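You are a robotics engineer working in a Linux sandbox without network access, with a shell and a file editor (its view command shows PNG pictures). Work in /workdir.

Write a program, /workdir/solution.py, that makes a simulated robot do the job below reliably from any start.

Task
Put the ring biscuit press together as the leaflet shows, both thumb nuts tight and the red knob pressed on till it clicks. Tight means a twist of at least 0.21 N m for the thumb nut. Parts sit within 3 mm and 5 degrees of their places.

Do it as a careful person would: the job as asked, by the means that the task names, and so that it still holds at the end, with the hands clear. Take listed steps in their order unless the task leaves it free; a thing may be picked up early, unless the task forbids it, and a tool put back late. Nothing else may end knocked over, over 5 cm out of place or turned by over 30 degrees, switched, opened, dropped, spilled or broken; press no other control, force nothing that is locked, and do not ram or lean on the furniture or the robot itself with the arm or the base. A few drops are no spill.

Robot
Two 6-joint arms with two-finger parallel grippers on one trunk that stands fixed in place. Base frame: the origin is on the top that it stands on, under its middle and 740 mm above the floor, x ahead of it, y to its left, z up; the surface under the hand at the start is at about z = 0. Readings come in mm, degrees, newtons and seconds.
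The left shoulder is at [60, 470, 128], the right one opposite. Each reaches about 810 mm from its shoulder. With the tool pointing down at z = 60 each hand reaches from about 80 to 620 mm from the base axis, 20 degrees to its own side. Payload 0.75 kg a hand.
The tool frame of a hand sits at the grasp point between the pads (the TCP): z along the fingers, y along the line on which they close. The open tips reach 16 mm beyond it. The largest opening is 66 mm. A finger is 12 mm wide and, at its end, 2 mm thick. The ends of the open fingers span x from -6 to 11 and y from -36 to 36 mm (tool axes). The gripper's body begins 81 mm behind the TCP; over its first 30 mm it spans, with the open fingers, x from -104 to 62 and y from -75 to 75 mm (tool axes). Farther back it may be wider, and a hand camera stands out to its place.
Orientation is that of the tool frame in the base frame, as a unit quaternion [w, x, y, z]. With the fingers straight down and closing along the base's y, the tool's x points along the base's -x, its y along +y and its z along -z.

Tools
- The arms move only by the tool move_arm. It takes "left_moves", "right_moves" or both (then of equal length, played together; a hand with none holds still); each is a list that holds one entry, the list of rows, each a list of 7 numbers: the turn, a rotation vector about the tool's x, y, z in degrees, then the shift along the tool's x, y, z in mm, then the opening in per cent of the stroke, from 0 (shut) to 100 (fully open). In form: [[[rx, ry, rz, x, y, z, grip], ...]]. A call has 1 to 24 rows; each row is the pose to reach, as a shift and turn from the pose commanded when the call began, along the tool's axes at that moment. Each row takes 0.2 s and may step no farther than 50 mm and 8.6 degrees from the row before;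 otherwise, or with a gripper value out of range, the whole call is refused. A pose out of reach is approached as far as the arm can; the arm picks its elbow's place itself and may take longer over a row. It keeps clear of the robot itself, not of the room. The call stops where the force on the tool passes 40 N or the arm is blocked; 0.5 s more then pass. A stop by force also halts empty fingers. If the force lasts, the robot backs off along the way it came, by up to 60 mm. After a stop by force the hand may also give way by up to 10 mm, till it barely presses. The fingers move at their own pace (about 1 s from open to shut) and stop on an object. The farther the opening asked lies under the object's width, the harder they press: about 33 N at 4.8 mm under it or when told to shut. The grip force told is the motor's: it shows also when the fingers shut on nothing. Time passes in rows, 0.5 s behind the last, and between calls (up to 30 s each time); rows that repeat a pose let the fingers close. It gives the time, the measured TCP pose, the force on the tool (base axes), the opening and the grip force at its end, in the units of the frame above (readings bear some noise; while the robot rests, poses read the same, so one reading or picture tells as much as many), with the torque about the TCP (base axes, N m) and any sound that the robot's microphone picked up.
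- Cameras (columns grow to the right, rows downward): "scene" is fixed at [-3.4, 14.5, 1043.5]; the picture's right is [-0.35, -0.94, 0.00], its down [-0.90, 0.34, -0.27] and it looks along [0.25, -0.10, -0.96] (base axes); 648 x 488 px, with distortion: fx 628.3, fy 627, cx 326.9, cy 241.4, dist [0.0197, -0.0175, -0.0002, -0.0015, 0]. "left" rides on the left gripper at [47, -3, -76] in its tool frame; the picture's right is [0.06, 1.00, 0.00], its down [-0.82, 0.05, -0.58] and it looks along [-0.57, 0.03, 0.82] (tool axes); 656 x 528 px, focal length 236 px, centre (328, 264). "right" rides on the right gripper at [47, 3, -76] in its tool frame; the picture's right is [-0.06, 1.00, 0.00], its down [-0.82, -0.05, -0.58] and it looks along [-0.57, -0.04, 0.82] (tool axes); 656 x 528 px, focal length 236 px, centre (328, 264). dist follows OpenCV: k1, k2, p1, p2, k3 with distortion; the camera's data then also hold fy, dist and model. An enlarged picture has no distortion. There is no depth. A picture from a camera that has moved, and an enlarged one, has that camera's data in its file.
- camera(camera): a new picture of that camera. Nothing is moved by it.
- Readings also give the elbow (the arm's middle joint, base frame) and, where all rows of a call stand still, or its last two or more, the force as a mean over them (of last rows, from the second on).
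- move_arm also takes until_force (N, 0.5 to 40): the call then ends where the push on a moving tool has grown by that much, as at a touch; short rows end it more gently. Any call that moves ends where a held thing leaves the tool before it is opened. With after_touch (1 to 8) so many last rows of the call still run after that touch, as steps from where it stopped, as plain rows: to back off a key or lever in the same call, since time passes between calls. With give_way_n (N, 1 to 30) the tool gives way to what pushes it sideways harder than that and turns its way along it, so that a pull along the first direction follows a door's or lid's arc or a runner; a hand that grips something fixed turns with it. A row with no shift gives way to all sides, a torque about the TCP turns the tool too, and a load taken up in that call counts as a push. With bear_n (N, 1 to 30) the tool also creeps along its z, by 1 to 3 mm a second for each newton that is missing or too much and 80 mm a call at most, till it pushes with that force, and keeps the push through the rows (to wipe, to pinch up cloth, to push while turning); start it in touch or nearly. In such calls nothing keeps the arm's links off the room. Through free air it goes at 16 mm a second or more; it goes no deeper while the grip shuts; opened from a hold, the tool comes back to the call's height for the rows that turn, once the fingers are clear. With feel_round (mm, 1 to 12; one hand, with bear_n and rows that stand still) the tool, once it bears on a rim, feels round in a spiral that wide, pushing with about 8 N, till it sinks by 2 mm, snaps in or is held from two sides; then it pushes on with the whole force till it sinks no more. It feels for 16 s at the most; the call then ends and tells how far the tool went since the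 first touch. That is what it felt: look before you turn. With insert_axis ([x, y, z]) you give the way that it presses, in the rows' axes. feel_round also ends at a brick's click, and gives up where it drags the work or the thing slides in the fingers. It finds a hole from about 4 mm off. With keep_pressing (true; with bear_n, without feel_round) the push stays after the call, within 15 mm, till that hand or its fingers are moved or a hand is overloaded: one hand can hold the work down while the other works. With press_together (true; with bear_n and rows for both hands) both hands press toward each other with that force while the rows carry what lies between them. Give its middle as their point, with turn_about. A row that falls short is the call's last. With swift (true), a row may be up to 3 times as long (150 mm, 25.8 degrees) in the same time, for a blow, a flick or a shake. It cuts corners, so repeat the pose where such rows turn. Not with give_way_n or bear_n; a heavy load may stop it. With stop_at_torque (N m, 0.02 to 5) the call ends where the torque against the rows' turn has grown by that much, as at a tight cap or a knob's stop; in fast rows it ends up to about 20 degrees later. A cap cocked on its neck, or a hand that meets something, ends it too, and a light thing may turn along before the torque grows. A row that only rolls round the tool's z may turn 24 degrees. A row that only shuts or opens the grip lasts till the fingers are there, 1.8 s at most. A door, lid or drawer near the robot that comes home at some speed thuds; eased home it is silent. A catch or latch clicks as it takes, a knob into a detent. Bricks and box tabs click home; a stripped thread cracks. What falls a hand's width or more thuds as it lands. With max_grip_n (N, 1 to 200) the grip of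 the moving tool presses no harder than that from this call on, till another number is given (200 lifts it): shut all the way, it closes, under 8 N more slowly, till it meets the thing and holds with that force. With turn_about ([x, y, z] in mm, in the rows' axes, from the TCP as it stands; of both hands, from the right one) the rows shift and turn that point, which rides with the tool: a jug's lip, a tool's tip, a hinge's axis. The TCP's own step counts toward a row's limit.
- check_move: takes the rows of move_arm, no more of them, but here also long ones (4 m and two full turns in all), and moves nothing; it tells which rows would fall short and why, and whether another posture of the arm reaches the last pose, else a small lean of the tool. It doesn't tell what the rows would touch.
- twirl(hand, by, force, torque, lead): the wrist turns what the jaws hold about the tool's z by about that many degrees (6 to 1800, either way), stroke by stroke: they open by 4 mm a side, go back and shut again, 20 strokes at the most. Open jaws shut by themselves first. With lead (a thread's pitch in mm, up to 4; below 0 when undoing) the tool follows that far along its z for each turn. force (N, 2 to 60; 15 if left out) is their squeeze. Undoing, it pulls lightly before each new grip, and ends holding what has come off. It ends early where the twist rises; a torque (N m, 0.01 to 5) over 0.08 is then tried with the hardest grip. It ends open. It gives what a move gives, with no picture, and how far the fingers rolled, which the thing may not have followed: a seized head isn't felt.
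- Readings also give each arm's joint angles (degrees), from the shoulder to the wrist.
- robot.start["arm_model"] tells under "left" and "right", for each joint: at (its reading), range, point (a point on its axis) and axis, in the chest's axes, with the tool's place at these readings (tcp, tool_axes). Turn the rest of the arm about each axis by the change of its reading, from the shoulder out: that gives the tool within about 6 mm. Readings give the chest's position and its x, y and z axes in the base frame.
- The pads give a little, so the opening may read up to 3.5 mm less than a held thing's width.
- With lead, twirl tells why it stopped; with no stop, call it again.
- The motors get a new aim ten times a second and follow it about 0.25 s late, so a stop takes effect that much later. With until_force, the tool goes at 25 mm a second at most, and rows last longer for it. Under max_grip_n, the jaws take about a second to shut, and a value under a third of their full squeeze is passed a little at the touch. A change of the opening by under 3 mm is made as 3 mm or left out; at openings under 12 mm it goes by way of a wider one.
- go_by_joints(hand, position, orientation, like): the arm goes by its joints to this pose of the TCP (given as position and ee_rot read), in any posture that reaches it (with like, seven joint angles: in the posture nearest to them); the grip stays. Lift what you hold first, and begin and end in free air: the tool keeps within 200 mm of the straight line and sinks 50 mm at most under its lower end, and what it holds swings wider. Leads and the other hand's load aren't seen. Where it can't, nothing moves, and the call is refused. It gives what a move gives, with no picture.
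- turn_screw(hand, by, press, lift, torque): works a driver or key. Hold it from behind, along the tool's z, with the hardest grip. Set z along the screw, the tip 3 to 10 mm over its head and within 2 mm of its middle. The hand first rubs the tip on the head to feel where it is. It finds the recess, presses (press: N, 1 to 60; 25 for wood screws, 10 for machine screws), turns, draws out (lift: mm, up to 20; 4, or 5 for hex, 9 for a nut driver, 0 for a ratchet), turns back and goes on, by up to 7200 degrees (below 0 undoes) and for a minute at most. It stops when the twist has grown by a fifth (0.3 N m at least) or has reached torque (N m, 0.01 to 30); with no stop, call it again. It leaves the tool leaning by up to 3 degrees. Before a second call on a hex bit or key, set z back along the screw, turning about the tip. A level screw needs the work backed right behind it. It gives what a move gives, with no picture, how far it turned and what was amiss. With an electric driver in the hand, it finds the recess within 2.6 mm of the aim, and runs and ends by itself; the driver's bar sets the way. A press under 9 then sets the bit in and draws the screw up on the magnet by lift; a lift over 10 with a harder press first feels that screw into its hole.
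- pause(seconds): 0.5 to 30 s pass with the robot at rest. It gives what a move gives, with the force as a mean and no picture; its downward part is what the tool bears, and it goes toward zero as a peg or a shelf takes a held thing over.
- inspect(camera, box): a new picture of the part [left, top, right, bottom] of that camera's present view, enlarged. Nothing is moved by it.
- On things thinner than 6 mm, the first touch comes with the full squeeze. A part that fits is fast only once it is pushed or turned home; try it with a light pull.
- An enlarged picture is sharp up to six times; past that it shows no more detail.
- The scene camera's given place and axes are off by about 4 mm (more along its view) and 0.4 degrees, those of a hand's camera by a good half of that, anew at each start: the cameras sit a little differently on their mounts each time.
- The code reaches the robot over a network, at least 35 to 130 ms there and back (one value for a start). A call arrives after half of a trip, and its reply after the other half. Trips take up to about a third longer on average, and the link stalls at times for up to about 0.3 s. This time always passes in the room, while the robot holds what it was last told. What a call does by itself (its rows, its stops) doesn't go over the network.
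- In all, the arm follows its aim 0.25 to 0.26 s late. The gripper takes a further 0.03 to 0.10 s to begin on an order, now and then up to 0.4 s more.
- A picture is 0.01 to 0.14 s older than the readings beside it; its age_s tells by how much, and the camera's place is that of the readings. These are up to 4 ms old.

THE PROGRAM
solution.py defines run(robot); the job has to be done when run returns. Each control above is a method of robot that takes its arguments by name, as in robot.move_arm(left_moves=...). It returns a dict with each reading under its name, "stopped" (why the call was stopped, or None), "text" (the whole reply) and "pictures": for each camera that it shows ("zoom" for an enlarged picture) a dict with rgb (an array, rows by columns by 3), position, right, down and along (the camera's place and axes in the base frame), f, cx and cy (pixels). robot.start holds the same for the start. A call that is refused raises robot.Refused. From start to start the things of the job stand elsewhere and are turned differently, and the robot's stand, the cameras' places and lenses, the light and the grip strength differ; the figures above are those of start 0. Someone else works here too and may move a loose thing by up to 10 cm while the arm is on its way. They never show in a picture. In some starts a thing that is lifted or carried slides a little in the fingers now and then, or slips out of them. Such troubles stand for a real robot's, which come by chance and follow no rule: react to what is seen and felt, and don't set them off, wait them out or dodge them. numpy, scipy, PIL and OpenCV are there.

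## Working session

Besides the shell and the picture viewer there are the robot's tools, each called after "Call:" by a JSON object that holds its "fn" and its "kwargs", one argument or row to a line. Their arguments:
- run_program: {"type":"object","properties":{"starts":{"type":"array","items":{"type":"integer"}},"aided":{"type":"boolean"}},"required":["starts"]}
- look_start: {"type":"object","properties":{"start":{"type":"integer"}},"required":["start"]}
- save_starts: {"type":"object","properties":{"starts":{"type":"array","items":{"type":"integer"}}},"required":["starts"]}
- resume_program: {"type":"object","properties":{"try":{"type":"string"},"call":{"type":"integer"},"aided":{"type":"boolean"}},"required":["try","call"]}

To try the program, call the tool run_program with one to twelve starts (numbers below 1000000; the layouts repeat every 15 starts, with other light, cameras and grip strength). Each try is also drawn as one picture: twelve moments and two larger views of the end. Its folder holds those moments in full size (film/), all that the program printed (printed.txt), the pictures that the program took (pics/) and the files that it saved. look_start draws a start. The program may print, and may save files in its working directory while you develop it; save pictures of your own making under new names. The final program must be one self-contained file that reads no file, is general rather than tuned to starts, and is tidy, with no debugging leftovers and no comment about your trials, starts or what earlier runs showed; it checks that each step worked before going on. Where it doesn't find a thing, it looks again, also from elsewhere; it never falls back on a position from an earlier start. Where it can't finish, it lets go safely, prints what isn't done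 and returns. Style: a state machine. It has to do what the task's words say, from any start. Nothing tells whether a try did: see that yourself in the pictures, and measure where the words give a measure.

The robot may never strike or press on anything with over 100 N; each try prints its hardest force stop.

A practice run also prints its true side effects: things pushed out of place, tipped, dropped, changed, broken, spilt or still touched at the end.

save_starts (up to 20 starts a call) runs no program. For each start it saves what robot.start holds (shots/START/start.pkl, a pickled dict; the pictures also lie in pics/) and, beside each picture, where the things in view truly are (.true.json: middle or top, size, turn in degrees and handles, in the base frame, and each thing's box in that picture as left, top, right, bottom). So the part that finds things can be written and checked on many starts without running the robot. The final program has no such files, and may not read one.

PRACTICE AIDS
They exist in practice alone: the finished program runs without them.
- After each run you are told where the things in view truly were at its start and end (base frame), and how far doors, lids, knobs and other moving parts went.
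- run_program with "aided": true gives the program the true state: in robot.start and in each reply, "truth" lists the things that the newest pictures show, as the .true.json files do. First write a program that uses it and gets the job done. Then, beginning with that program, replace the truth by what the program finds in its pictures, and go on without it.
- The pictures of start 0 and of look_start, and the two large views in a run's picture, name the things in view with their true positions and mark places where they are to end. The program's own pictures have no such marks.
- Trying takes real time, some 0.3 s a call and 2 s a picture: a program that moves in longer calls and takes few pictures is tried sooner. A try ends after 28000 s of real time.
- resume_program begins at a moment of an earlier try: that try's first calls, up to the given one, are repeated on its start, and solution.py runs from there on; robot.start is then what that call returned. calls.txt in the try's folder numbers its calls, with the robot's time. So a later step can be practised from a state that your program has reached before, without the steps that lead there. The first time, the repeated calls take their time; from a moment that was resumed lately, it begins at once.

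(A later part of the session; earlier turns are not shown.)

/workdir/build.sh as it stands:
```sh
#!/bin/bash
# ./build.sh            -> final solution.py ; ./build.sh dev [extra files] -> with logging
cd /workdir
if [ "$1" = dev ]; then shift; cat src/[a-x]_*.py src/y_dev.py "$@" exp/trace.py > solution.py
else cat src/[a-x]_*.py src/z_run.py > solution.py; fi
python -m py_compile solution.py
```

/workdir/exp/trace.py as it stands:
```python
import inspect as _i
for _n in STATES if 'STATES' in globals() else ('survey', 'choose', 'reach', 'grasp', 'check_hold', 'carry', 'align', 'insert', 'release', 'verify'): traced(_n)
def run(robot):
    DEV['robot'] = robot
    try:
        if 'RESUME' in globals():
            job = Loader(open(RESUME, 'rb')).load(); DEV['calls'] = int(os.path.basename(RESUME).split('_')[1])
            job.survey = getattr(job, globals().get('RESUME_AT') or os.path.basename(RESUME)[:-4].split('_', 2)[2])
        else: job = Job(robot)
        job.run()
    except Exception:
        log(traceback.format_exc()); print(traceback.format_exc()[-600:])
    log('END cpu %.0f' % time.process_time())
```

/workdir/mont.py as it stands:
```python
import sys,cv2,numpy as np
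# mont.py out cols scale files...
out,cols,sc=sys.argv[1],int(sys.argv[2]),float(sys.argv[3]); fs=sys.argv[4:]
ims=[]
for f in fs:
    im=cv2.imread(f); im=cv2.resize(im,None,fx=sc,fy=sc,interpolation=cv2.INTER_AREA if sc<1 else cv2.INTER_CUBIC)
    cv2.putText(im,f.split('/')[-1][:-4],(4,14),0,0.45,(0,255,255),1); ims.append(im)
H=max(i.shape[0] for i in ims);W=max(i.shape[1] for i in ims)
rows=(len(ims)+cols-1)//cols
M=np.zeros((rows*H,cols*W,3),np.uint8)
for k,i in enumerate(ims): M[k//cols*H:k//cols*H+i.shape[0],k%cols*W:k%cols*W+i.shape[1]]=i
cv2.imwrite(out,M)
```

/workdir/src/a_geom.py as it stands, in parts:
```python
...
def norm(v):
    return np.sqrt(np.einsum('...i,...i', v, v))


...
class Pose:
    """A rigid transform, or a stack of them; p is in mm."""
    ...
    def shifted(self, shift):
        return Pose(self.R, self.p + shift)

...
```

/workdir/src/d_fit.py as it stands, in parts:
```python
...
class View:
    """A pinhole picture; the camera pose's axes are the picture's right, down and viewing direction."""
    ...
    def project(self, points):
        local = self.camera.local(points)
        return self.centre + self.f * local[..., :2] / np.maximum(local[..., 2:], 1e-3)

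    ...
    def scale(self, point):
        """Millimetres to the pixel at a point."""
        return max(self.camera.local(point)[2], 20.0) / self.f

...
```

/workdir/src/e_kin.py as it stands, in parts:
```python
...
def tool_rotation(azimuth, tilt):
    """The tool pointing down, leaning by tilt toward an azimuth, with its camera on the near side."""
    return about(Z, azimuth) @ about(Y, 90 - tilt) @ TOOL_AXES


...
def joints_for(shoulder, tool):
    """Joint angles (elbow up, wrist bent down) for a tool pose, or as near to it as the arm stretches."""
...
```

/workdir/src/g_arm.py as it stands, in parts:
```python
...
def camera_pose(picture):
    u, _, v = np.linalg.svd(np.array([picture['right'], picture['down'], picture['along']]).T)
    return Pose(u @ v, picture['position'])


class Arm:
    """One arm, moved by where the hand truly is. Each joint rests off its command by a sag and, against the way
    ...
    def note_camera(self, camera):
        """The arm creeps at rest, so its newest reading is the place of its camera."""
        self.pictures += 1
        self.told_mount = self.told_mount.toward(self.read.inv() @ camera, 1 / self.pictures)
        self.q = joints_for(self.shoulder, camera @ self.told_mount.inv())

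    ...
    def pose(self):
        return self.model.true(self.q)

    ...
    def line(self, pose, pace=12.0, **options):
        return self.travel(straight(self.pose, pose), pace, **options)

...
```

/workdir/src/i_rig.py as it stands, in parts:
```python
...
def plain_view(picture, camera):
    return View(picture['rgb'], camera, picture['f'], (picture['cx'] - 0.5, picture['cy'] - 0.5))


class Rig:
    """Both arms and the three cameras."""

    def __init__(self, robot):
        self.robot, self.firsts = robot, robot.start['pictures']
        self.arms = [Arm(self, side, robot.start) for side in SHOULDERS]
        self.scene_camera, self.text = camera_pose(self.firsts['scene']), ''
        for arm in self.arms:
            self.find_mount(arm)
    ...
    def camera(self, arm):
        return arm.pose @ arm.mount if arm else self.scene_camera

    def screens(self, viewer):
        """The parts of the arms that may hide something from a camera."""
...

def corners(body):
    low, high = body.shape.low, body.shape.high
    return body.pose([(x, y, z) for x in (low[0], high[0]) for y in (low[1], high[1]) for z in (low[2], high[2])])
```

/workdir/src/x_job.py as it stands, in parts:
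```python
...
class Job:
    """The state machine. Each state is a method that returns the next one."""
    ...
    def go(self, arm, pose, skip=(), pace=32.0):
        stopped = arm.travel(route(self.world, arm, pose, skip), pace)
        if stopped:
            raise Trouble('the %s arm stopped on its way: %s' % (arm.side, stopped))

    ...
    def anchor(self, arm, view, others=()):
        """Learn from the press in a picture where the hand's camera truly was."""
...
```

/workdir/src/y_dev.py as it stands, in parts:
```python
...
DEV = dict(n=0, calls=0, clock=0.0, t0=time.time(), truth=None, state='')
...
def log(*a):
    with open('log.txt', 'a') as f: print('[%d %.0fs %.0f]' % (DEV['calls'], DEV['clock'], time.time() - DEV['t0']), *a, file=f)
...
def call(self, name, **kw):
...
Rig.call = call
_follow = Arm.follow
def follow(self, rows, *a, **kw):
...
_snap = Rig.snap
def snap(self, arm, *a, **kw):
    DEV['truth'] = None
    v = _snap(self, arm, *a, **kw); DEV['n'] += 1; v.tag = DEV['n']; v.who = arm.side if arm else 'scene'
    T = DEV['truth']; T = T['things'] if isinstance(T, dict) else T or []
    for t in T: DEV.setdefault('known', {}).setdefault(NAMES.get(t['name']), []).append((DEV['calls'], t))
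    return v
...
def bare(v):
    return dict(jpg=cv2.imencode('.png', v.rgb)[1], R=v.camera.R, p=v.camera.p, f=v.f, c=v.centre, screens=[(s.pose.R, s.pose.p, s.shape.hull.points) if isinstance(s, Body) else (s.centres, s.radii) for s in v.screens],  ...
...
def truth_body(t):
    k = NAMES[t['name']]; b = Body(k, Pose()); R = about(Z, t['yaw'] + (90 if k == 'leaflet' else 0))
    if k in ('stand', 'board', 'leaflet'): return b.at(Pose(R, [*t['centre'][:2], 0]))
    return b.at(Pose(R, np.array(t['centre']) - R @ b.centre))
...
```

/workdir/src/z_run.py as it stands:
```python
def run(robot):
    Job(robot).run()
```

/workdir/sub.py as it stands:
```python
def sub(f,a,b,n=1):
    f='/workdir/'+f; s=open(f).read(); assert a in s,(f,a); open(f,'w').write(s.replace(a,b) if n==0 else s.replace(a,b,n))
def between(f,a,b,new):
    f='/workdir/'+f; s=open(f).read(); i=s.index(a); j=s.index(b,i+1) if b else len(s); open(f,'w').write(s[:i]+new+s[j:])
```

```bash
cd /workdir; grep -v '    move' runs/016_start7/log.txt | cut -c1-260 | sed -E 's/ +/ /g'
```

```text
[317 0s 0] PLAN -1 1.4567245125966357 left 0 -255.0 240.0
[320 550s 15] fit f001__stand ['left'] score 0.69 n 388 shift [0.26 0.16 0.18] turn [-0.03 0.25 0.1 ] sd [0.14 0.41 0.69 0.21 0.08 0.18]
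[323 555s 21] TRUTH [{'centre': [311.0, 88.0, 197.0], 'yaw': -41.0, 'tilt': 0, 'foot_top_z': [189.0, 205.0]}]
[324 558s 30] stroke None w 26.8 F [ 4.2 -6.5 3.7] T [0.03 0.18 0. ]
[325 562s 37] back None w 36.8 err [ 0.24 0.22 -5.26]
[326 565s 47] stroke None w 26.5 F [ 1.8 -3.3 1.2] T [-0.25 -0.15 0.03]
[327 569s 53] back None w 36.5 err [-0.94 1.03 -4.03]
[328 572s 63] stroke None w 26.4 F [ 1.3 -5.1 0.1] T [-0.23 -0.16 0.05]
[329 576s 72] back None w 37.4 err [-0.48 0.13 -4.4 ]
[330 579s 84] stroke None w 26.3 F [ 3.8 -7.9 2.1] T [-0.1 0.05 0.02]
[331 583s 93] back None w 37.3 err [-0.18 0.12 -4.96]
[332 586s 104] stroke None w 26.2 F [ 3.6 -5.6 2.6] T [-0.2 -0.15 0.03]
[333 590s 112] back None w 37.2 err [-0.35 1.05 -4.54]
[334 593s 123] stroke None w 26.3 F [ 1.9 -3.8 0.2] T [-0.12 -0.24 0.02]
[335 596s 128] back None w 37.3 err [ 0.75 1.32 -3.3 ]
[336 599s 139] stroke None w 26.3 F [ 4. -10.6 3.1] T [ 0.17 -0.02 0.03]
[337 603s 145] back None w 37.3 err [ 0.73 0.02 -5.07]
[338 606s 156] stroke None w 26.3 F [ 5. -8.8 3.4] T [0.3 0.22 0.04]
[339 610s 170] back None w 37.3 err [ 0.04 -0.52 -4.41]
[340 612s 179] stroke None w 26.3 F [-2.4 3.7 -0.1] T [-0.16 -0.27 0.07]
[341 615s 188] back None w 37.3 err [-0.04 0.22 -4.4 ]
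[342 615s 190] TRUTH [{'centre': [311.0, 88.0, 190.0], 'yaw': 31.0, 'tilt': 0, 'foot_top_z': [182.0, 198.0]}]
[343 617s 194] grasp left_grasp_force: 33.4
lef
[344 618s 200] at 12.0 None w 26.3 T [-0.06 -0.21 0.04] q6 lag 0.28
[345 620s 205] at 24.0 None w 26.3 T [ 0.14 -0.09 0.06] q6 lag 0.32
[346 620s 207] TRUTH [{'centre': [311.0, 88.0, 190.0], 'yaw': 8.0, 'tilt': 0, 'foot_top_z': [182.0, 198.0]}]
[347 622s 212] at 36.0 None w 26.3 T [ 0.04 -0.01 0.1 ] q6 lag -0.09
[348 623s 217] at 48.0 None w 26.3 T [0.16 0.02 0.05] q6 lag 0.47
[349 623s 220] TRUTH [{'centre': [311.0, 88.0, 190.0], 'yaw': -16.0, 'tilt': 0, 'foot_top_z': [182.0, 198.0]}]
[350 624s 227] at 60.0 None w 26.3 T [-0.07 -0.15 0.1 ] q6 lag 0.33
[351 626s 231] at 72.0 None w 26.3 T [0.11 0.11 0.07] q6 lag 0.18
[352 626s 233] TRUTH [{'centre': [311.0, 88.0, 190.0], 'yaw': -40.0, 'tilt': 0, 'foot_top_z': [182.0, 198.0]}]
[353 628s 240] at 84.0 None w 26.3 T [-0.22 -0.18 0.16] q6 lag 0.75
[354 629s 244] at 96.0 None w 26.3 T [-0.05 -0.09 0.37] q6 lag 1.24
[355 629s 246] TRUTH [{'centre': [311.0, 88.0, 190.0], 'yaw': -62.0, 'tilt': 0, 'foot_top_z': [182.0, 198.0]}]
[356 631s 250] at 108.0 None w 26.8 T [-0.2 -0.16 0.36] q6 lag 1.63
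[357 632s 256] at 120.0 None w 26.8 T [-0.24 -0.03 0.2 ] q6 lag 0.42
[358 632s 258] TRUTH [{'centre': [311.0, 88.0, 190.0], 'yaw': -68.0, 'tilt': 0, 'foot_top_z': [182.0, 198.0]}]
[359 634s 264] at 132.0 None w 26.3 T [-0.06 0.05 0.37] q6 lag 1.47
[360 635s 269] at 144.0 None w 26.9 T [0.04 0.06 0.27] q6 lag 1.11
[361 635s 271] TRUTH [{'centre': [311.0, 88.0, 190.0], 'yaw': -68.0, 'tilt': 0, 'foot_top_z': [182.0, 198.0]}]
[362 637s 276] at 156.0 None w 26.4 T [-0.15 -0.11 0.08] q6 lag 0.22
[363 638s 281] at 168.0 None w 26.6 T [-0.06 -0.17 0.34] q6 lag 1.75
[364 638s 283] TRUTH [{'centre': [311.0, 88.0, 190.0], 'yaw': -69.0, 'tilt': 0, 'foot_top_z': [182.0, 198.0]}]
[365 640s 287] at 180.0 None w 26.9 T [0.07 0.08 0.17] q6 lag 1.17
[366 642s 291] at 192.0 None w 26.3 T [-0.06 -0.08 0.3 ] q6 lag 1.15
[367 642s 293] TRUTH [{'centre': [311.0, 88.0, 190.0], 'yaw': -70.0, 'tilt': 0, 'foot_top_z': [182.0, 198.0]}]
[368 643s 297] at 204.0 None w 26.9 T [-0.11 -0.09 0.31] q6 lag 1.22
[369 645s 301] at 216.0 None w 26.5 T [-0.06 0.01 0.07] q6 lag 0.40
[370 645s 303] TRUTH [{'centre': [311.0, 88.0, 190.0], 'yaw': -70.0, 'tilt': 0, 'foot_top_z': [182.0, 198.0]}]
[371 646s 307] at 228.0 None w 26.5 T [0.11 0.11 0.38] q6 lag 1.77
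[373 648s 312] TRUTH [{'centre': [311.0, 88.0, 190.0], 'yaw': -70.0, 'tilt': 0, 'foot_top_z': [182.0, 198.0]}]
[374 650s 315] PLAN 1 2.97378669438891 right 20 -187.5 217.5
[378 664s 332] fit f014__stand ['right'] score 0.63 n 746 shift [ 2.37 -0.4 -0.03] turn [-0.81 0.22 0.08] sd [0.12 0.16 0.34 0.12 0.09 0.11]
[381 668s 338] TRUTH [{'centre': [314.0, -36.0, 197.0], 'yaw': 166.0, 'tilt': 0, 'foot_top_z': [189.0, 205.0]}]
[382 671s 346] stroke None w 26.8 F [ -1.8 -11.1 -4.8] T [ 0.11 -0.03 0.05]
[383 674s 351] back None w 36.8 err [-1.26 0.59 3.27]
[384 676s 360] stroke None w 26.4 F [-0.6 -7.8 -1. ] T [ 0.15 -0.22 0.01]
[385 680s 366] back None w 37.3 err [-0.66 0.48 3.23]
[386 683s 375] stroke None w 26.4 F [-1.1 -8.7 -0.2] T [ 0.21 -0.19 0. ]
[387 686s 382] back None w 37.4 err [ 0.02 -0.02 4.29]
[388 689s 390] stroke None w 26.5 F [-1.8 -7.2 -0.1] T [ 0.12 -0.08 0.04]
[389 692s 396] back None w 37.4 err [-1.02 0.53 2.95]
[390 695s 405] stroke None w 26.8 F [-2.9 -7.7 -0.2] T [0.18 0.02 0.1 ]
[391 699s 412] back None w 36.8 err [-0.98 0.76 4.5 ]
[392 702s 421] stroke None w 27.0 F [-1.5 -7.5 0.5] T [ 0.08 -0.08 0.05]
[393 705s 426] back None w 37.0 err [-1.21 0.31 2.28]
[394 708s 434] stroke None w 26.4 F [ -1.7 -10.7 -0.5] T [ 0.13 -0.14 0.05]
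[395 711s 443] back None w 37.4 err [-1.13 0.78 4.22]
[396 714s 455] stroke None w 26.3 F [ -2.9 -10.3 -0.5] T [ 0.17 -0.16 0.06]
[397 718s 461] back None w 37.3 err [-1.11 0.6 3.39]
[398 720s 470] stroke None w 26.4 F [-1.4 -8.2 0.5] T [0.13 0.03 0.04]
[399 724s 475] back None w 37.3 err [-0.39 0.78 3.64]
[400 726s 480] stroke None w 26.4 F [-0.5 -4. -0.4] T [ 0.24 -0.03 0.06]
[401 728s 483] back None w 37.4 err [-0.58 -1.16 3.37]
[402 728s 485] TRUTH [{'centre': [314.0, -36.0, 190.0], 'yaw': -107.0, 'tilt': 0, 'foot_top_z': [182.0, 198.0]}]
[403 730s 488] grasp right_grasp_force: 33.5
ri
[404 734s 506] STOPPED stopped in row 18 (right hand): the torque grew by the amount asked; the commanded pose is now the measured one
[404 734s 506] lim 0.15 stopped in row 18 (right hand): the torque grew by the amount asked; the commanded pose is now the measured one T [-0.02 -0.14 -0.2 ] turned 105.73713294493632 tion: [-0.1, 0.0, 128.0]
chest axes: [[1.0, 0.0, 0.0], [0.0, 1.0, 0.0], [0.0, 0.0, 1.0]]
stopped in row 18 (right hand): the torque grew by the amount asked; the commanded pose is now the measured one
[405 735s 513] pause T [-0.06 -0.06 -0.11]
[406 735s 514] TRUTH [{'centre': [314.0, -36.0, 190.0], 'yaw': 144.0, 'tilt': 0, 'foot_top_z': [182.0, 198.0]}]
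[408 742s 523] free T [0.01 0.05 0. ]
[410 745s 536] STOPPED stopped in row 5 (right hand): the torque grew by the amount asked; the commanded pose is now the measured one
[410 745s 536] lim 0.25 stopped in row 5 (right hand): the torque grew by the amount asked; the commanded pose is now the measured one T [ 0.15 0.01 -0.12] turned 21.52255238316468 [-0.1, 0.0, 128.0]
chest axes: [[1.0, 0.0, -0.0001], [0.0, 1.0, 0.0], [0.0001, 0.0, 1.0]]
stopped in row 5 (right hand): the torque grew by the amount asked; the commanded pose is now the measured one
[411 746s 541] pause T [ 0.09 0. -0.13]
[412 746s 544] TRUTH [{'centre': [316.0, -37.0, 190.0], 'yaw': 139.0, 'tilt': 0, 'foot_top_z': [182.0, 198.0]}]
[414 750s 549] free T [-0.08 -0.01 -0.02]
[416 756s 570] lim 0.35 None T [ 0.07 -0.01 0.06] turned 146.82673780008884 elbow: [117.1, -350.1, 402.9]
right joints allow a turn about the tool's z of: [130.0, -210.0]
chest position: [-0.1, 0.0, 128.0]
chest axes: [[1.0, 0.0, 0.0001], [0.0, 1.0, 0.0], [-0.0001, 0.0, 1.0]]
[417 757s 575] pause T [ 0.12 -0.04 0.04]
[418 757s 577] TRUTH [{'centre': [316.0, -37.0, 190.0], 'yaw': 139.0, 'tilt': 0, 'foot_top_z': [182.0, 198.0]}]
[421 766s 596] free T [ 0.1 -0.06 -0.04]
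[423 776s 636] STOPPED stopped in row 24 (right hand): the held thing left the tool; the commanded pose is now the measured one
[423 776s 636] lim 0.5 stopped in row 24 (right hand): the held thing left the tool; the commanded pose is now the measured one T [-0.17 0.01 -0.01] turned 146.9909737351732 st position: [-0.1, 0.0, 128.0]
chest axes: [[1.0, 0.0, 0.0], [0.0, 1.0, 0.0], [0.0, 0.0, 1.0]]
stopped in row 24 (right hand): the held thing left the tool; the commanded pose is now the measured one
[424 777s 640] pause T [-0.14 -0.01 -0.06]
[425 777s 642] TRUTH [{'centre': [316.0, -57.0, 190.0], 'yaw': 114.0, 'tilt': 0, 'foot_top_z': [182.0, 198.0]}]
[428 786s 666] free T [ 0.34 0.15 -0.88]
[431 788s 674] TRUTH [{'centre': [327.0, -60.0, 190.0], 'yaw': 119.0, 'tilt': 0, 'foot_top_z': [182.0, 198.0]}]
[431 788s 675] END cpu 10
```

```bash
cd /workdir
ls shots/3/pics; python mont.py view/m.png 4 0.75 $(for i in 0 1 2 3 4 5 6 8 9 10 11 13; do ls shots/$i/pics/*scene.png; done)
```

```text
000_left.json
000_left.png
000_left.true.json
000_right.json
000_right.png
000_right.true.json
000_scene.json
000_scene.png
000_scene.true.json
```

View /workdir/view/m.png

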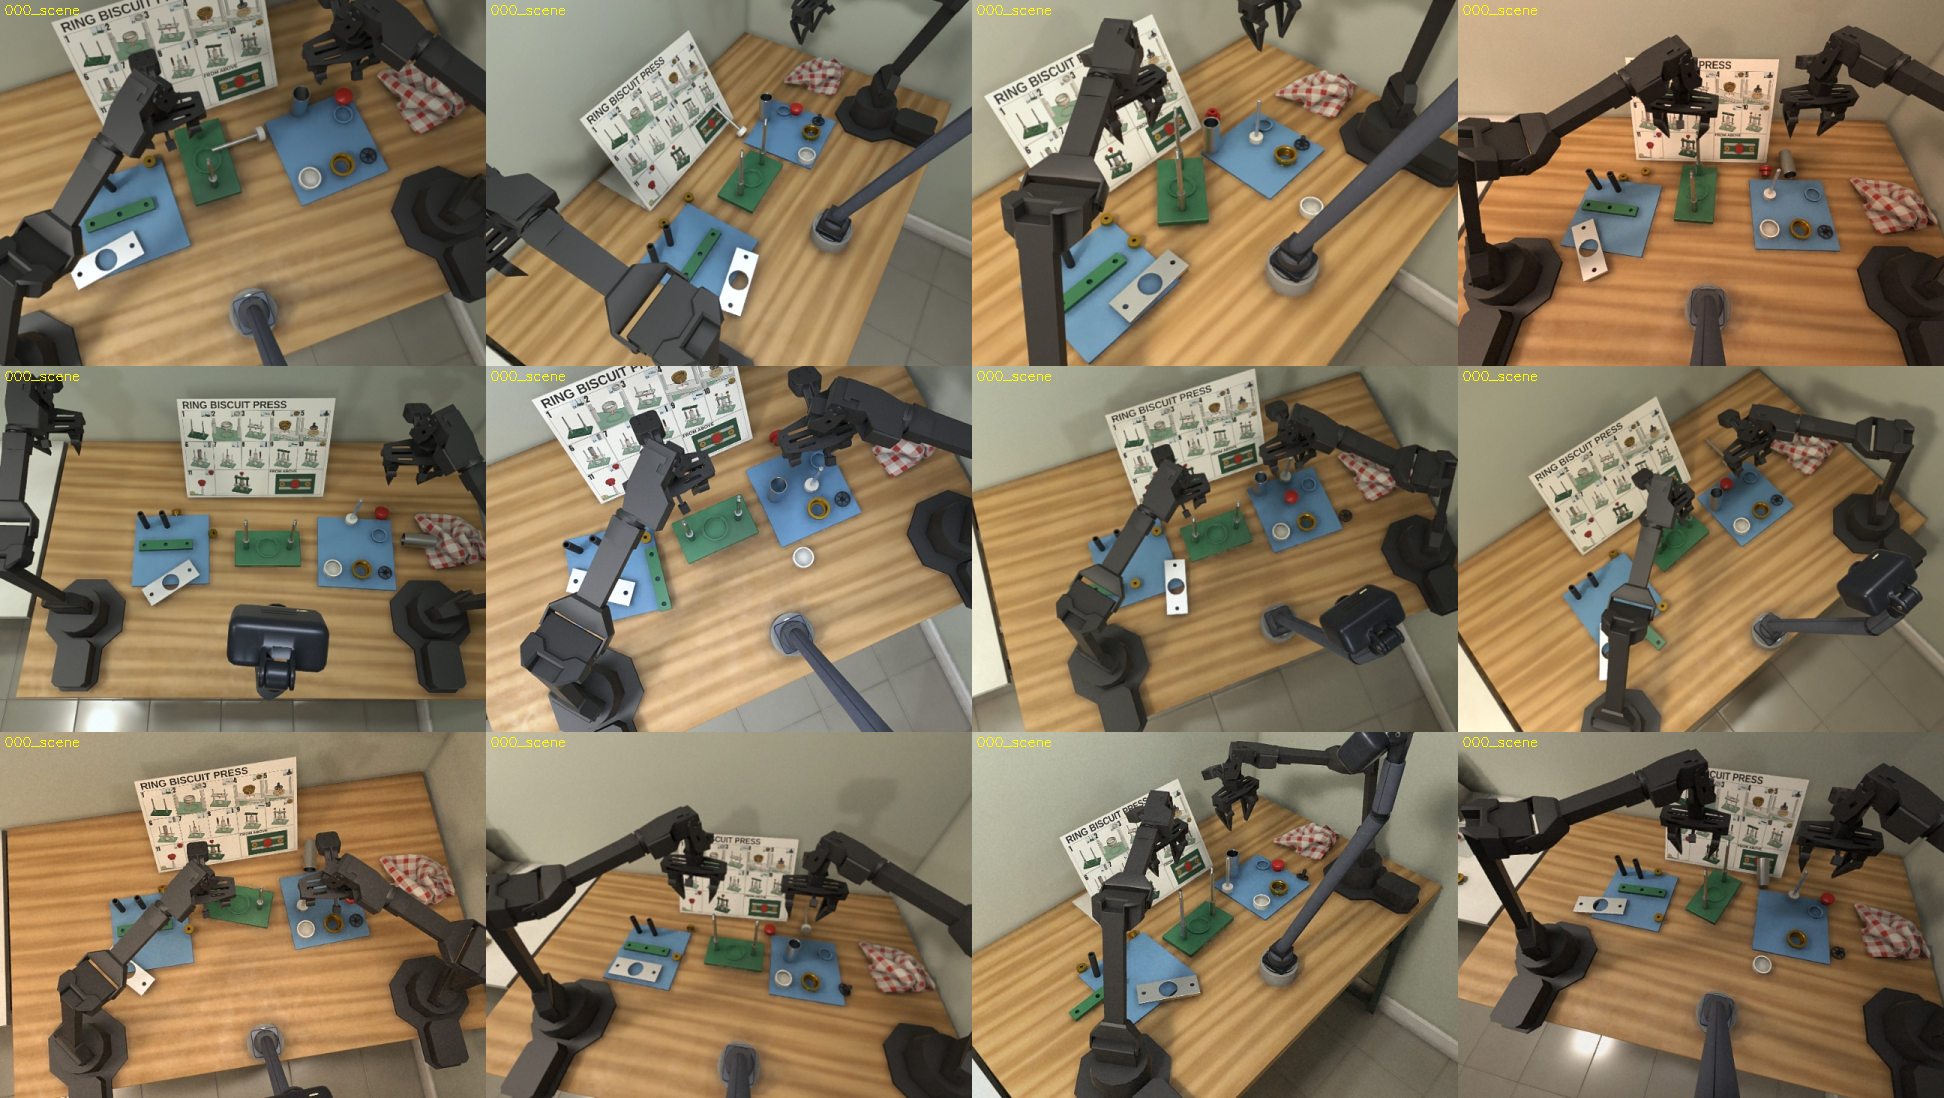

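```bash
cd /workdir; python - <<'E'
from sub import *
between('src/i_rig.py','    def snap(self','def corners(body)','''    def snap(self, arm, points=None, margin=0.0, grain=np.inf):
        """A picture from a hand's camera, or from the scene's for no arm, enlarged so that it just shows points.
        It is pieced together from several if one would have more than grain mm to the pixel."""
        name = arm.side if arm else 'scene'
        whole = plain_view(self.firsts[name], self.camera(arm))
        size = np.array(whole.valid.shape[::-1], float)
        low, high, share = np.zeros(2), size, 1.0
        if points is not None:
            around = (np.reshape(points, (-1, 1, 3)) + margin * np.vstack([np.eye(3), -np.eye(3)])).reshape(-1, 3)
            pixels = np.clip(whole.project(around), 0, size)
            low, high = pixels.min(0), pixels.max(0)
            share = min(((high - low) / size).max(), grain / whole.scale(around.mean(0)))
        span = size * np.clip(share, 1 / 6, 1)
        counts = np.maximum(np.ceil((high - low) / span - 0.1), 1)
        extent = np.minimum(span * (0.98 * counts + 0.02), size)
        first = np.clip((low + high - extent) / 2, 0, size - extent)
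        steps = [np.linspace(*ends) for ends in zip(first, first + extent - span, counts.astype(int))]
        tiles = [self.call('inspect', camera=name, box=[float(x) for x in (u, v, u + span[0], v + span[1])])
                 ['pictures']['zoom'] for u in steps[0] for v in steps[1]]
        if arm:
            arm.note_camera(camera_pose(tiles[0]))
        view = pieced([plain_view(tile, self.camera(arm)) for tile in tiles])
        view.screens = self.screens(arm)
        return view


''')
sub('src/i_rig.py','class Rig:','''def pieced(tiles):
    """One view from several enlarged parts of a camera's picture."""
    if len(tiles) == 1:
        return tiles[0]
    f, sizes = tiles[0].f, [np.array(tile.valid.shape[::-1]) for tile in tiles]
    centre = np.max([tile.centre * f / tile.f for tile in tiles], 0)
    size = tuple(np.max([(size - tile.centre) * f / tile.f + centre for tile, size in zip(tiles, sizes)], 0).astype(int))
    rgb, valid = np.zeros(size[::-1] + (3,), np.uint8), np.zeros(size[::-1], np.uint8)
    for tile in tiles:
        warp = np.column_stack([np.eye(2) * f / tile.f, centre - tile.centre * f / tile.f])
        cv2.warpAffine(tile.rgb, warp, size, rgb, cv2.INTER_CUBIC, cv2.BORDER_TRANSPARENT)
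        cv2.warpAffine(tile.valid, warp, size, valid, cv2.INTER_NEAREST, cv2.BORDER_TRANSPARENT)
    return View(rgb, tiles[0].camera, f, centre, valid=valid)


class Rig:''')
sub('src/y_dev.py',"_follow = Arm.follow","""_send = Arm.send
def send(self, commands, *a, **kw):
    q0, s0, t0 = self.q.copy(), joints_for(self.shoulder, self.sent), DEV['clock']
    s = _send(self, commands, *a, **kw)
    with open('ctl.pkl', 'ab') as f: pickle.dump(dict(side=self.side, q0=q0, s0=s0, rows=joints_for(self.shoulder, commands), q=self.q.copy(), F=self.force, T=self.torque, t0=t0, t=DEV['clock'], stopped=s, held=self.held and self.held.kind, state=DEV['state'], kw=kw, lag=self.lag.copy()), f)
    return s
Arm.send = send
_follow = Arm.follow""")
E
cat > exp/collect.py <<'E'
AREA=np.array([(x,y,z) for x in (30,560) for y in (-520,440) for z in (0,60)],float)
def keep(self,name,arm,pts,grain):
    n=DEV['calls']; v=self.rig.snap(arm,pts,0,grain)
    d=bare(v); d['valid']=cv2.imencode('.png',v.valid)[1]; d['q']=arm and arm.q
    pickle.dump(d,open(name+'.pkl','wb')); cv2.imwrite(name+'.jpg',v.rgb[:,:,::-1]); log(name,v.rgb.shape,DEV['calls']-n)
def survey(self):
    w,rig=self.world,self.rig
    T=rig.robot.start['truth']; T=T['things'] if isinstance(T,dict) else T
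    for arm in rig.arms:
        s=np.sign(arm.shoulder[1])
        arm.line(arm.pose.shifted(Z*max(300-arm.pose.p[2],1)),pace=30)
        self.go(arm,Pose(tool_rotation(-s*80,0),[290,s*440,300]))
    keep(self,'scene',None,AREA,0.75)
    w.stand=truth_body(DEV['known']['stand'][0][1])
    for arm in rig.arms:
        s=np.sign(arm.shoulder[1])
        self.anchor(arm,rig.snap(arm,corners(w.stand),45))
        keep(self,arm.side+'_a',arm,AREA*[1,0.6,1]-[0,s*200,0],1.1)
    for arm in rig.arms:
        s=np.sign(arm.shoulder[1])
        self.go(arm,Pose(tool_rotation(-s*25,0),[130,s*270,260]))
    for arm in rig.arms:
        s=np.sign(arm.shoulder[1])
        self.anchor(arm,rig.snap(arm,corners(w.stand),25))
        keep(self,arm.side+'_b',arm,AREA*[0.7,0.5,1]+[140,s*200,0],0.8)
    things={}
    for k,L in DEV['known'].items():
        for n,t in L:
            if not any(norm(np.array(t['centre'])-u['centre'])<8 for u in things.setdefault(k,[])): things[k].append(t)
    pickle.dump(things,open('truth.pkl','wb'))
Job.survey=survey
E
./build.sh dev exp/collect.py
```

```text
(no output)
```

Call:
{"fn": "run_program", "kwargs": {
  "starts": [15,16,17,18],
  "aided": true
}}

```text
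start 15: the program ran to its end; ended at 29 s after 25 calls; force stops 0; side effects: none; picture: runs/017_start15/film.png
truly, at the start (base frame, mm): press stand middle [353.0, -16.0, 100.0], turned -3.0 degrees; catch dish middle [232.0, -221.0, 17.0], turned -88.0 degrees; wide yoke middle [213.0, 261.0, 13.0], turned -80.0 degrees; die cup middle [236.0, -301.0, 20.0], turned -88.0 degrees; ring die middle [239.0, -371.0, 23.0], turned -88.0 degrees; dough barrel middle [403.0, -260.0, 52.0], turned 73.0 degrees; plunger middle [371.0, -97.0, 23.0], turned -6.0 degrees; spacer sleeve middle [364.0, 267.0, 51.0], turned -89.0 degrees; spacer sleeve middle [365.0, 207.0, 51.0], turned -89.0 degrees; narrow bridge middle [300.0, 206.0, 14.0], turned -89.0 degrees; thumb nut middle [431.0, 219.0, 8.0], turned -6.0 degrees; thumb nut middle [395.0, 108.0, 16.0], turned 163.0 degrees; palm knob middle [391.0, -370.0, 24.0], turned -174.0 degrees; press leaflet middle [577.0, -30.0, 133.0], turned -90.0 degrees; peg board middle [290.0, 191.0, 14.0], turned -89.0 degrees; draining board middle [295.0, -288.0, 8.0], turned -88.0 degrees
truly, at the end (base frame, mm): press stand middle [353.0, -16.0, 100.0], turned -3.0 degrees; catch dish middle [232.0, -221.0, 17.0], turned -88.0 degrees; wide yoke middle [213.0, 261.0, 13.0], turned -80.0 degrees; die cup middle [236.0, -301.0, 20.0], turned -88.0 degrees; ring die middle [239.0, -371.0, 23.0], turned -88.0 degrees; dough barrel middle [403.0, -260.0, 52.0], turned 73.0 degrees; plunger middle [371.0, -97.0, 23.0], turned -6.0 degrees; spacer sleeve middle [364.0, 267.0, 51.0], turned -89.0 degrees; spacer sleeve middle [365.0, 207.0, 51.0], turned -89.0 degrees; narrow bridge middle [300.0,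 206.0, 14.0], turned -89.0 degrees; thumb nut middle [431.0, 219.0, 8.0], turned -6.0 degrees; thumb nut middle [395.0, 108.0, 16.0], turned 163.0 degrees; palm knob middle [391.0, -370.0, 24.0], turned -174.0 degrees; draining board middle [295.0, -288.0, 8.0], turned -88.0 degrees; peg board middle [290.0, 191.0, 14.0], turned -89.0 degrees; tea towel middle [320.0, -577.0, 22.0], its own corners [[342.0, -492.0, 1.0], [265.0, -600.0, 1.0], [273.0, -662.0, 15.0], [410.0, -521.0, 1.0]], 23% lying open

start 16: the program ran to its end; ended at 31 s after 27 calls; force stops 0; side effects: none; picture: runs/017_start16/film.png
truly, at the start (base frame, mm): press stand middle [257.0, -44.0, 100.0], turned -89.0 degrees; catch dish middle [161.0, -202.0, 17.0], turned 74.0 degrees; wide yoke middle [135.0, 232.0, 11.0], turned 104.0 degrees; die cup middle [187.0, -290.0, 20.0], turned -87.0 degrees; ring die middle [191.0, -360.0, 23.0], turned -87.0 degrees; dough barrel middle [345.0, -284.0, 52.0], turned -178.0 degrees; plunger middle [420.0, -185.0, 49.0], turned 88.0 degrees; spacer sleeve middle [332.0, 295.0, 51.0], turned -90.0 degrees; spacer sleeve middle [332.0, 235.0, 51.0], turned -90.0 degrees; narrow bridge middle [249.0, 224.0, 14.0], turned -88.0 degrees; thumb nut middle [381.0, 197.0, 8.0], turned -101.0 degrees; thumb nut middle [373.0, 96.0, 8.0], turned 105.0 degrees; palm knob middle [270.0, -358.0, 24.0], turned -132.0 degrees; press leaflet middle [531.0, -28.0, 133.0], turned -91.0 degrees; draining board middle [247.0, -276.0, 8.0], turned -87.0 degrees; peg board middle [257.0, 220.0, 14.0], turned -90.0 degrees
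truly, at the end (base frame, mm): press stand middle [257.0, -44.0, 100.0], turned -89.0 degrees; catch dish middle [161.0, -202.0, 17.0], turned 74.0 degrees; wide yoke middle [135.0, 232.0, 11.0], turned 104.0 degrees; die cup middle [187.0, -290.0, 20.0], turned -87.0 degrees; ring die middle [191.0, -360.0, 23.0], turned -87.0 degrees; dough barrel middle [345.0, -284.0, 52.0], turned -178.0 degrees; plunger middle [420.0, -185.0, 49.0], turned 88.0 degrees; spacer sleeve middle [332.0, 295.0, 51.0], turned -90.0 degrees; spacer sleeve middle [332.0, 235.0, 51.0], turned -90.0 degrees; narrow bridge middle [249.0, 224.0, 14.0], turned -88.0 degrees; thumb nut middle [381.0, 197.0, 8.0], turned -101.0 degrees; thumb nut middle [373.0, 96.0, 8.0], turned 105.0 degrees; palm knob middle [270.0, -358.0, 24.0], turned -132.0 degrees; draining board middle [247.0, -276.0, 8.0], turned -87.0 degrees; peg board middle [257.0, 220.0, 14.0], turned -90.0 degrees; tea towel middle [270.0, -577.0, 22.0], its own corners [[292.0, -492.0, 1.0], [215.0, -600.0, 1.0], [223.0, -662.0, 15.0], [360.0, -521.0, 1.0]], 23% lying open

start 17: the program ran to its end; ended at 33 s after 27 calls; force stops 0; side effects: none; picture: runs/017_start17/film.png
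truly, at the start (base frame, mm): press stand middle [310.0, -1.0, 100.0], turned -42.0 degrees; catch dish middle [64.0, -160.0, 9.0], turned 71.0 degrees; wide yoke middle [180.0, 209.0, 13.0], turned 92.0 degrees; die cup middle [197.0, -240.0, 20.0], turned -90.0 degrees; ring die middle [197.0, -310.0, 23.0], turned -90.0 degrees; dough barrel middle [353.0, -146.0, 52.0], turned 155.0 degrees; plunger middle [293.0, -246.0, 72.0], turned -61.0 degrees; spacer sleeve middle [332.0, 345.0, 51.0], turned -90.0 degrees; spacer sleeve middle [332.0, 285.0, 51.0], turned -90.0 degrees; narrow bridge middle [267.0, 285.0, 14.0], turned -90.0 degrees; thumb nut middle [275.0, 167.0, 16.0], turned 23.0 degrees; thumb nut middle [362.0, 170.0, 16.0], turned -30.0 degrees; palm knob middle [432.0, -234.0, 16.0], turned 93.0 degrees; press leaflet middle [527.0, 20.0, 133.0], turned -90.0 degrees; peg board middle [257.0, 270.0, 14.0], turned -90.0 degrees; draining board middle [257.0, -230.0, 8.0], turned -90.0 degrees
truly, at the end (base frame, mm): press stand middle [310.0, -1.0, 100.0], turned -42.0 degrees; catch dish middle [64.0, -160.0, 9.0], turned 71.0 degrees; wide yoke middle [180.0, 209.0, 13.0], turned 92.0 degrees; die cup middle [197.0, -240.0, 20.0], turned -90.0 degrees; ring die middle [197.0, -310.0, 23.0], turned -90.0 degrees; dough barrel middle [353.0, -146.0, 52.0], turned 155.0 degrees; plunger middle [293.0, -246.0, 72.0], turned -61.0 degrees; spacer sleeve middle [332.0, 345.0, 51.0], turned -90.0 degrees; spacer sleeve middle [332.0, 285.0, 51.0], turned -90.0 degrees; narrow bridge middle [267.0, 285.0, 14.0], turned -90.0 degrees; thumb nut middle [275.0, 167.0, 16.0], turned 23.0 degrees; thumb nut middle [362.0, 170.0, 16.0], turned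 -30.0 degrees; palm knob middle [432.0, -234.0, 16.0], turned 93.0 degrees; peg board middle [257.0, 270.0, 14.0], turned -90.0 degrees; draining board middle [257.0, -230.0, 8.0], turned -90.0 degrees; tea towel middle [270.0, -527.0, 22.0], its own corners [[292.0, -442.0, 1.0], [215.0, -550.0, 1.0], [223.0, -612.0, 15.0], [360.0, -471.0, 1.0]], 23% lying open

start 18: the program ran to its end; ended at 33 s after 27 calls; force stops 0; side effects: none; picture: runs/017_start18/film.png
truly, at the start (base frame, mm): press stand middle [312.0, 37.0, 100.0], turned 177.0 degrees; catch dish middle [197.0, -160.0, 17.0], turned -90.0 degrees; wide yoke middle [136.0, 306.0, 13.0], turned 28.0 degrees; die cup middle [197.0, -240.0, 20.0], turned -90.0 degrees; ring die middle [197.0, -310.0, 23.0], turned -90.0 degrees; dough barrel middle [420.0, -242.0, 20.0], turned 92.0 degrees; plunger middle [307.0, -174.0, 72.0], turned 71.0 degrees; spacer sleeve middle [324.0, 331.0, 51.0], turned -97.0 degrees; spacer sleeve middle [317.0, 271.0, 51.0], turned -97.0 degrees; narrow bridge middle [252.0, 279.0, 14.0], turned -97.0 degrees; thumb nut middle [386.0, 201.0, 8.0], turned -22.0 degrees; thumb nut middle [361.0, 265.0, 9.0], turned -31.0 degrees; palm knob middle [391.0, -172.0, 19.0], turned -177.0 degrees; press leaflet middle [532.0, 29.0, 133.0], turned -90.0 degrees; draining board middle [257.0, -230.0, 8.0], turned -90.0 degrees; peg board middle [240.0, 266.0, 14.0], turned -97.0 degrees
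truly, at the end (base frame, mm): press stand middle [312.0, 37.0, 100.0], turned 177.0 degrees; catch dish middle [197.0, -160.0, 17.0], turned -90.0 degrees; wide yoke middle [136.0, 306.0, 13.0], turned 28.0 degrees; die cup middle [197.0, -240.0, 20.0], turned -90.0 degrees; ring die middle [197.0, -310.0, 23.0], turned -90.0 degrees; dough barrel middle [420.0, -242.0, 20.0], turned 92.0 degrees; plunger middle [307.0, -174.0, 72.0], turned 71.0 degrees; spacer sleeve middle [324.0, 331.0, 51.0], turned -97.0 degrees; spacer sleeve middle [317.0, 271.0, 51.0], turned -97.0 degrees; narrow bridge middle [252.0, 279.0, 14.0], turned -97.0 degrees; thumb nut middle [386.0, 201.0, 8.0], turned -22.0 degrees; thumb nut middle [361.0, 265.0, 9.0], turned -31.0 degrees; palm knob middle [391.0, -172.0, 19.0], turned -177.0 degrees; peg board middle [240.0, 266.0, 14.0], turned -97.0 degrees; draining board middle [257.0, -230.0, 8.0], turned -90.0 degrees; tea towel middle [270.0, -527.0, 22.0], its own corners [[292.0, -442.0, 1.0], [215.0, -550.0, 1.0], [223.0, -612.0, 15.0], [360.0, -471.0, 1.0]], 23% lying open
```

```bash
cd /workdir; grep -v '  move' runs/017_start16/log.txt | cut -c1-150; python mont.py view/m.png 3 0.5 runs/017_start16/{scene,left_a,right_a,left_b,right_b}.jpg; cat mont.py
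```

```text
[0 0s 1] STATE survey None
[11 15s 43] scene (966, 1409, 3) 6
[12 15s 47]   fit f002_survey_stand ['left'] score 0.76 n 466 shift [-0.98 -3.24 -1.76] turn [-0.43 -1.   -0.26] sd [0.13 1.17 0.63 0.17 0.09 0.11]
[13 15s 51] left_a (528, 656, 3) 1
[14 15s 57]   fit f004_survey_stand ['right'] score 0.76 n 505 shift [-16.57  -2.58   0.01] turn [-0.11  1.98  1.66] sd [0.14 0.82 0.58 0.14 0.09 0.11
[15 15s 61] right_a (528, 656, 3) 1
[18 28s 79]   fit f006_survey_stand ['left'] score 0.93 n 43 shift [ 1.75 -2.43  3.41] turn [-0.21 -0.25 -0.05] sd [2.27 2.31 3.   0.57 0.57 0.49]
[22 28s 89] left_b (1045, 1298, 3) 4
[23 28s 93]   fit f008_survey_stand ['right'] score 0.75 n 333 shift [ 3.92 -2.12  3.11] turn [ 0.55  0.28 -0.03] sd [0.81 0.69 0.92 0.18 0.17 0.26]
[27 28s 104] right_b (1045, 1298, 3) 4
[27 28s 104] END cpu 10
import sys,cv2,numpy as np
# mont.py out cols scale files...
out,cols,sc=sys.argv[1],int(sys.argv[2]),float(sys.argv[3]); fs=sys.argv[4:]
ims=[]
for f in fs:
    im=cv2.imread(f); im=cv2.resize(im,None,fx=sc,fy=sc,interpolation=cv2.INTER_AREA if sc<1 else cv2.INTER_CUBIC)
    cv2.putText(im,f.split('/')[-1][:-4],(4,14),0,0.45,(0,255,255),1); ims.append(im)
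H=max(i.shape[0] for i in ims);W=max(i.shape[1] for i in ims)
rows=(len(ims)+cols-1)//cols
M=np.zeros((rows*H,cols*W,3),np.uint8)
for k,i in enumerate(ims): M[k//cols*H:k//cols*H+i.shape[0],k%cols*W:k%cols*W+i.shape[1]]=i
cv2.imwrite(out,M)
```

View /workdir/view/m.png

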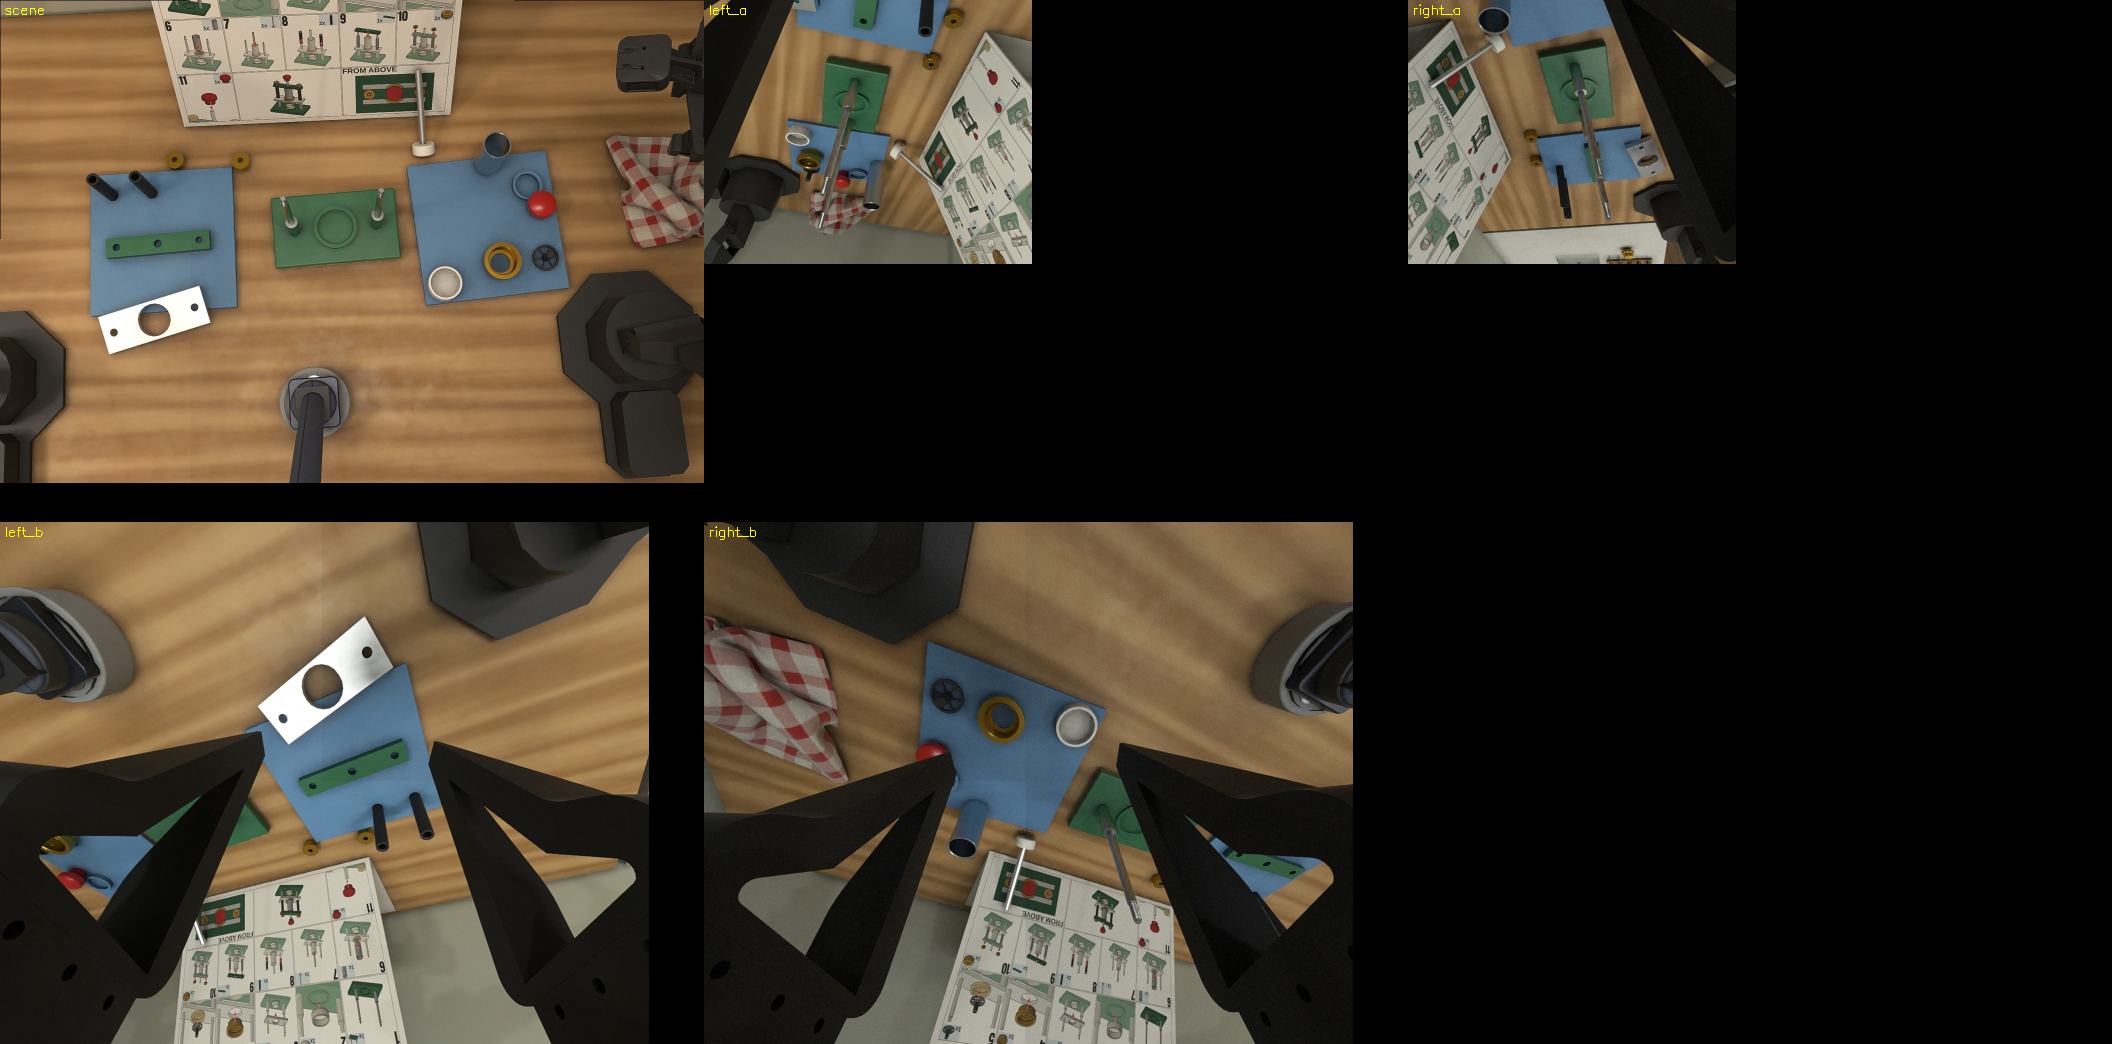

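```bash
cd /workdir; python - <<'E'
from sub import *
between('exp/collect.py',"""    for arm in rig.arms:
        s=np.sign(arm.shoulder[1])
        self.anchor(arm,rig.snap(arm,corners(w.stand),45))""","    things={}","""    for arm in rig.arms:
        s=np.sign(arm.shoulder[1])
        self.go(arm,Pose(tool_rotation(0,0),[310,s*215,300]))
    for arm in rig.arms:
        s=np.sign(arm.shoulder[1])
        self.anchor(arm,rig.snap(arm,corners(w.stand),35))
        keep(self,arm.side+'_b',arm,AREA*[0.7,0.5,1]+[140,s*200,0],0.8)
""")
E
./build.sh dev exp/collect.py
```

```text
(no output)
```

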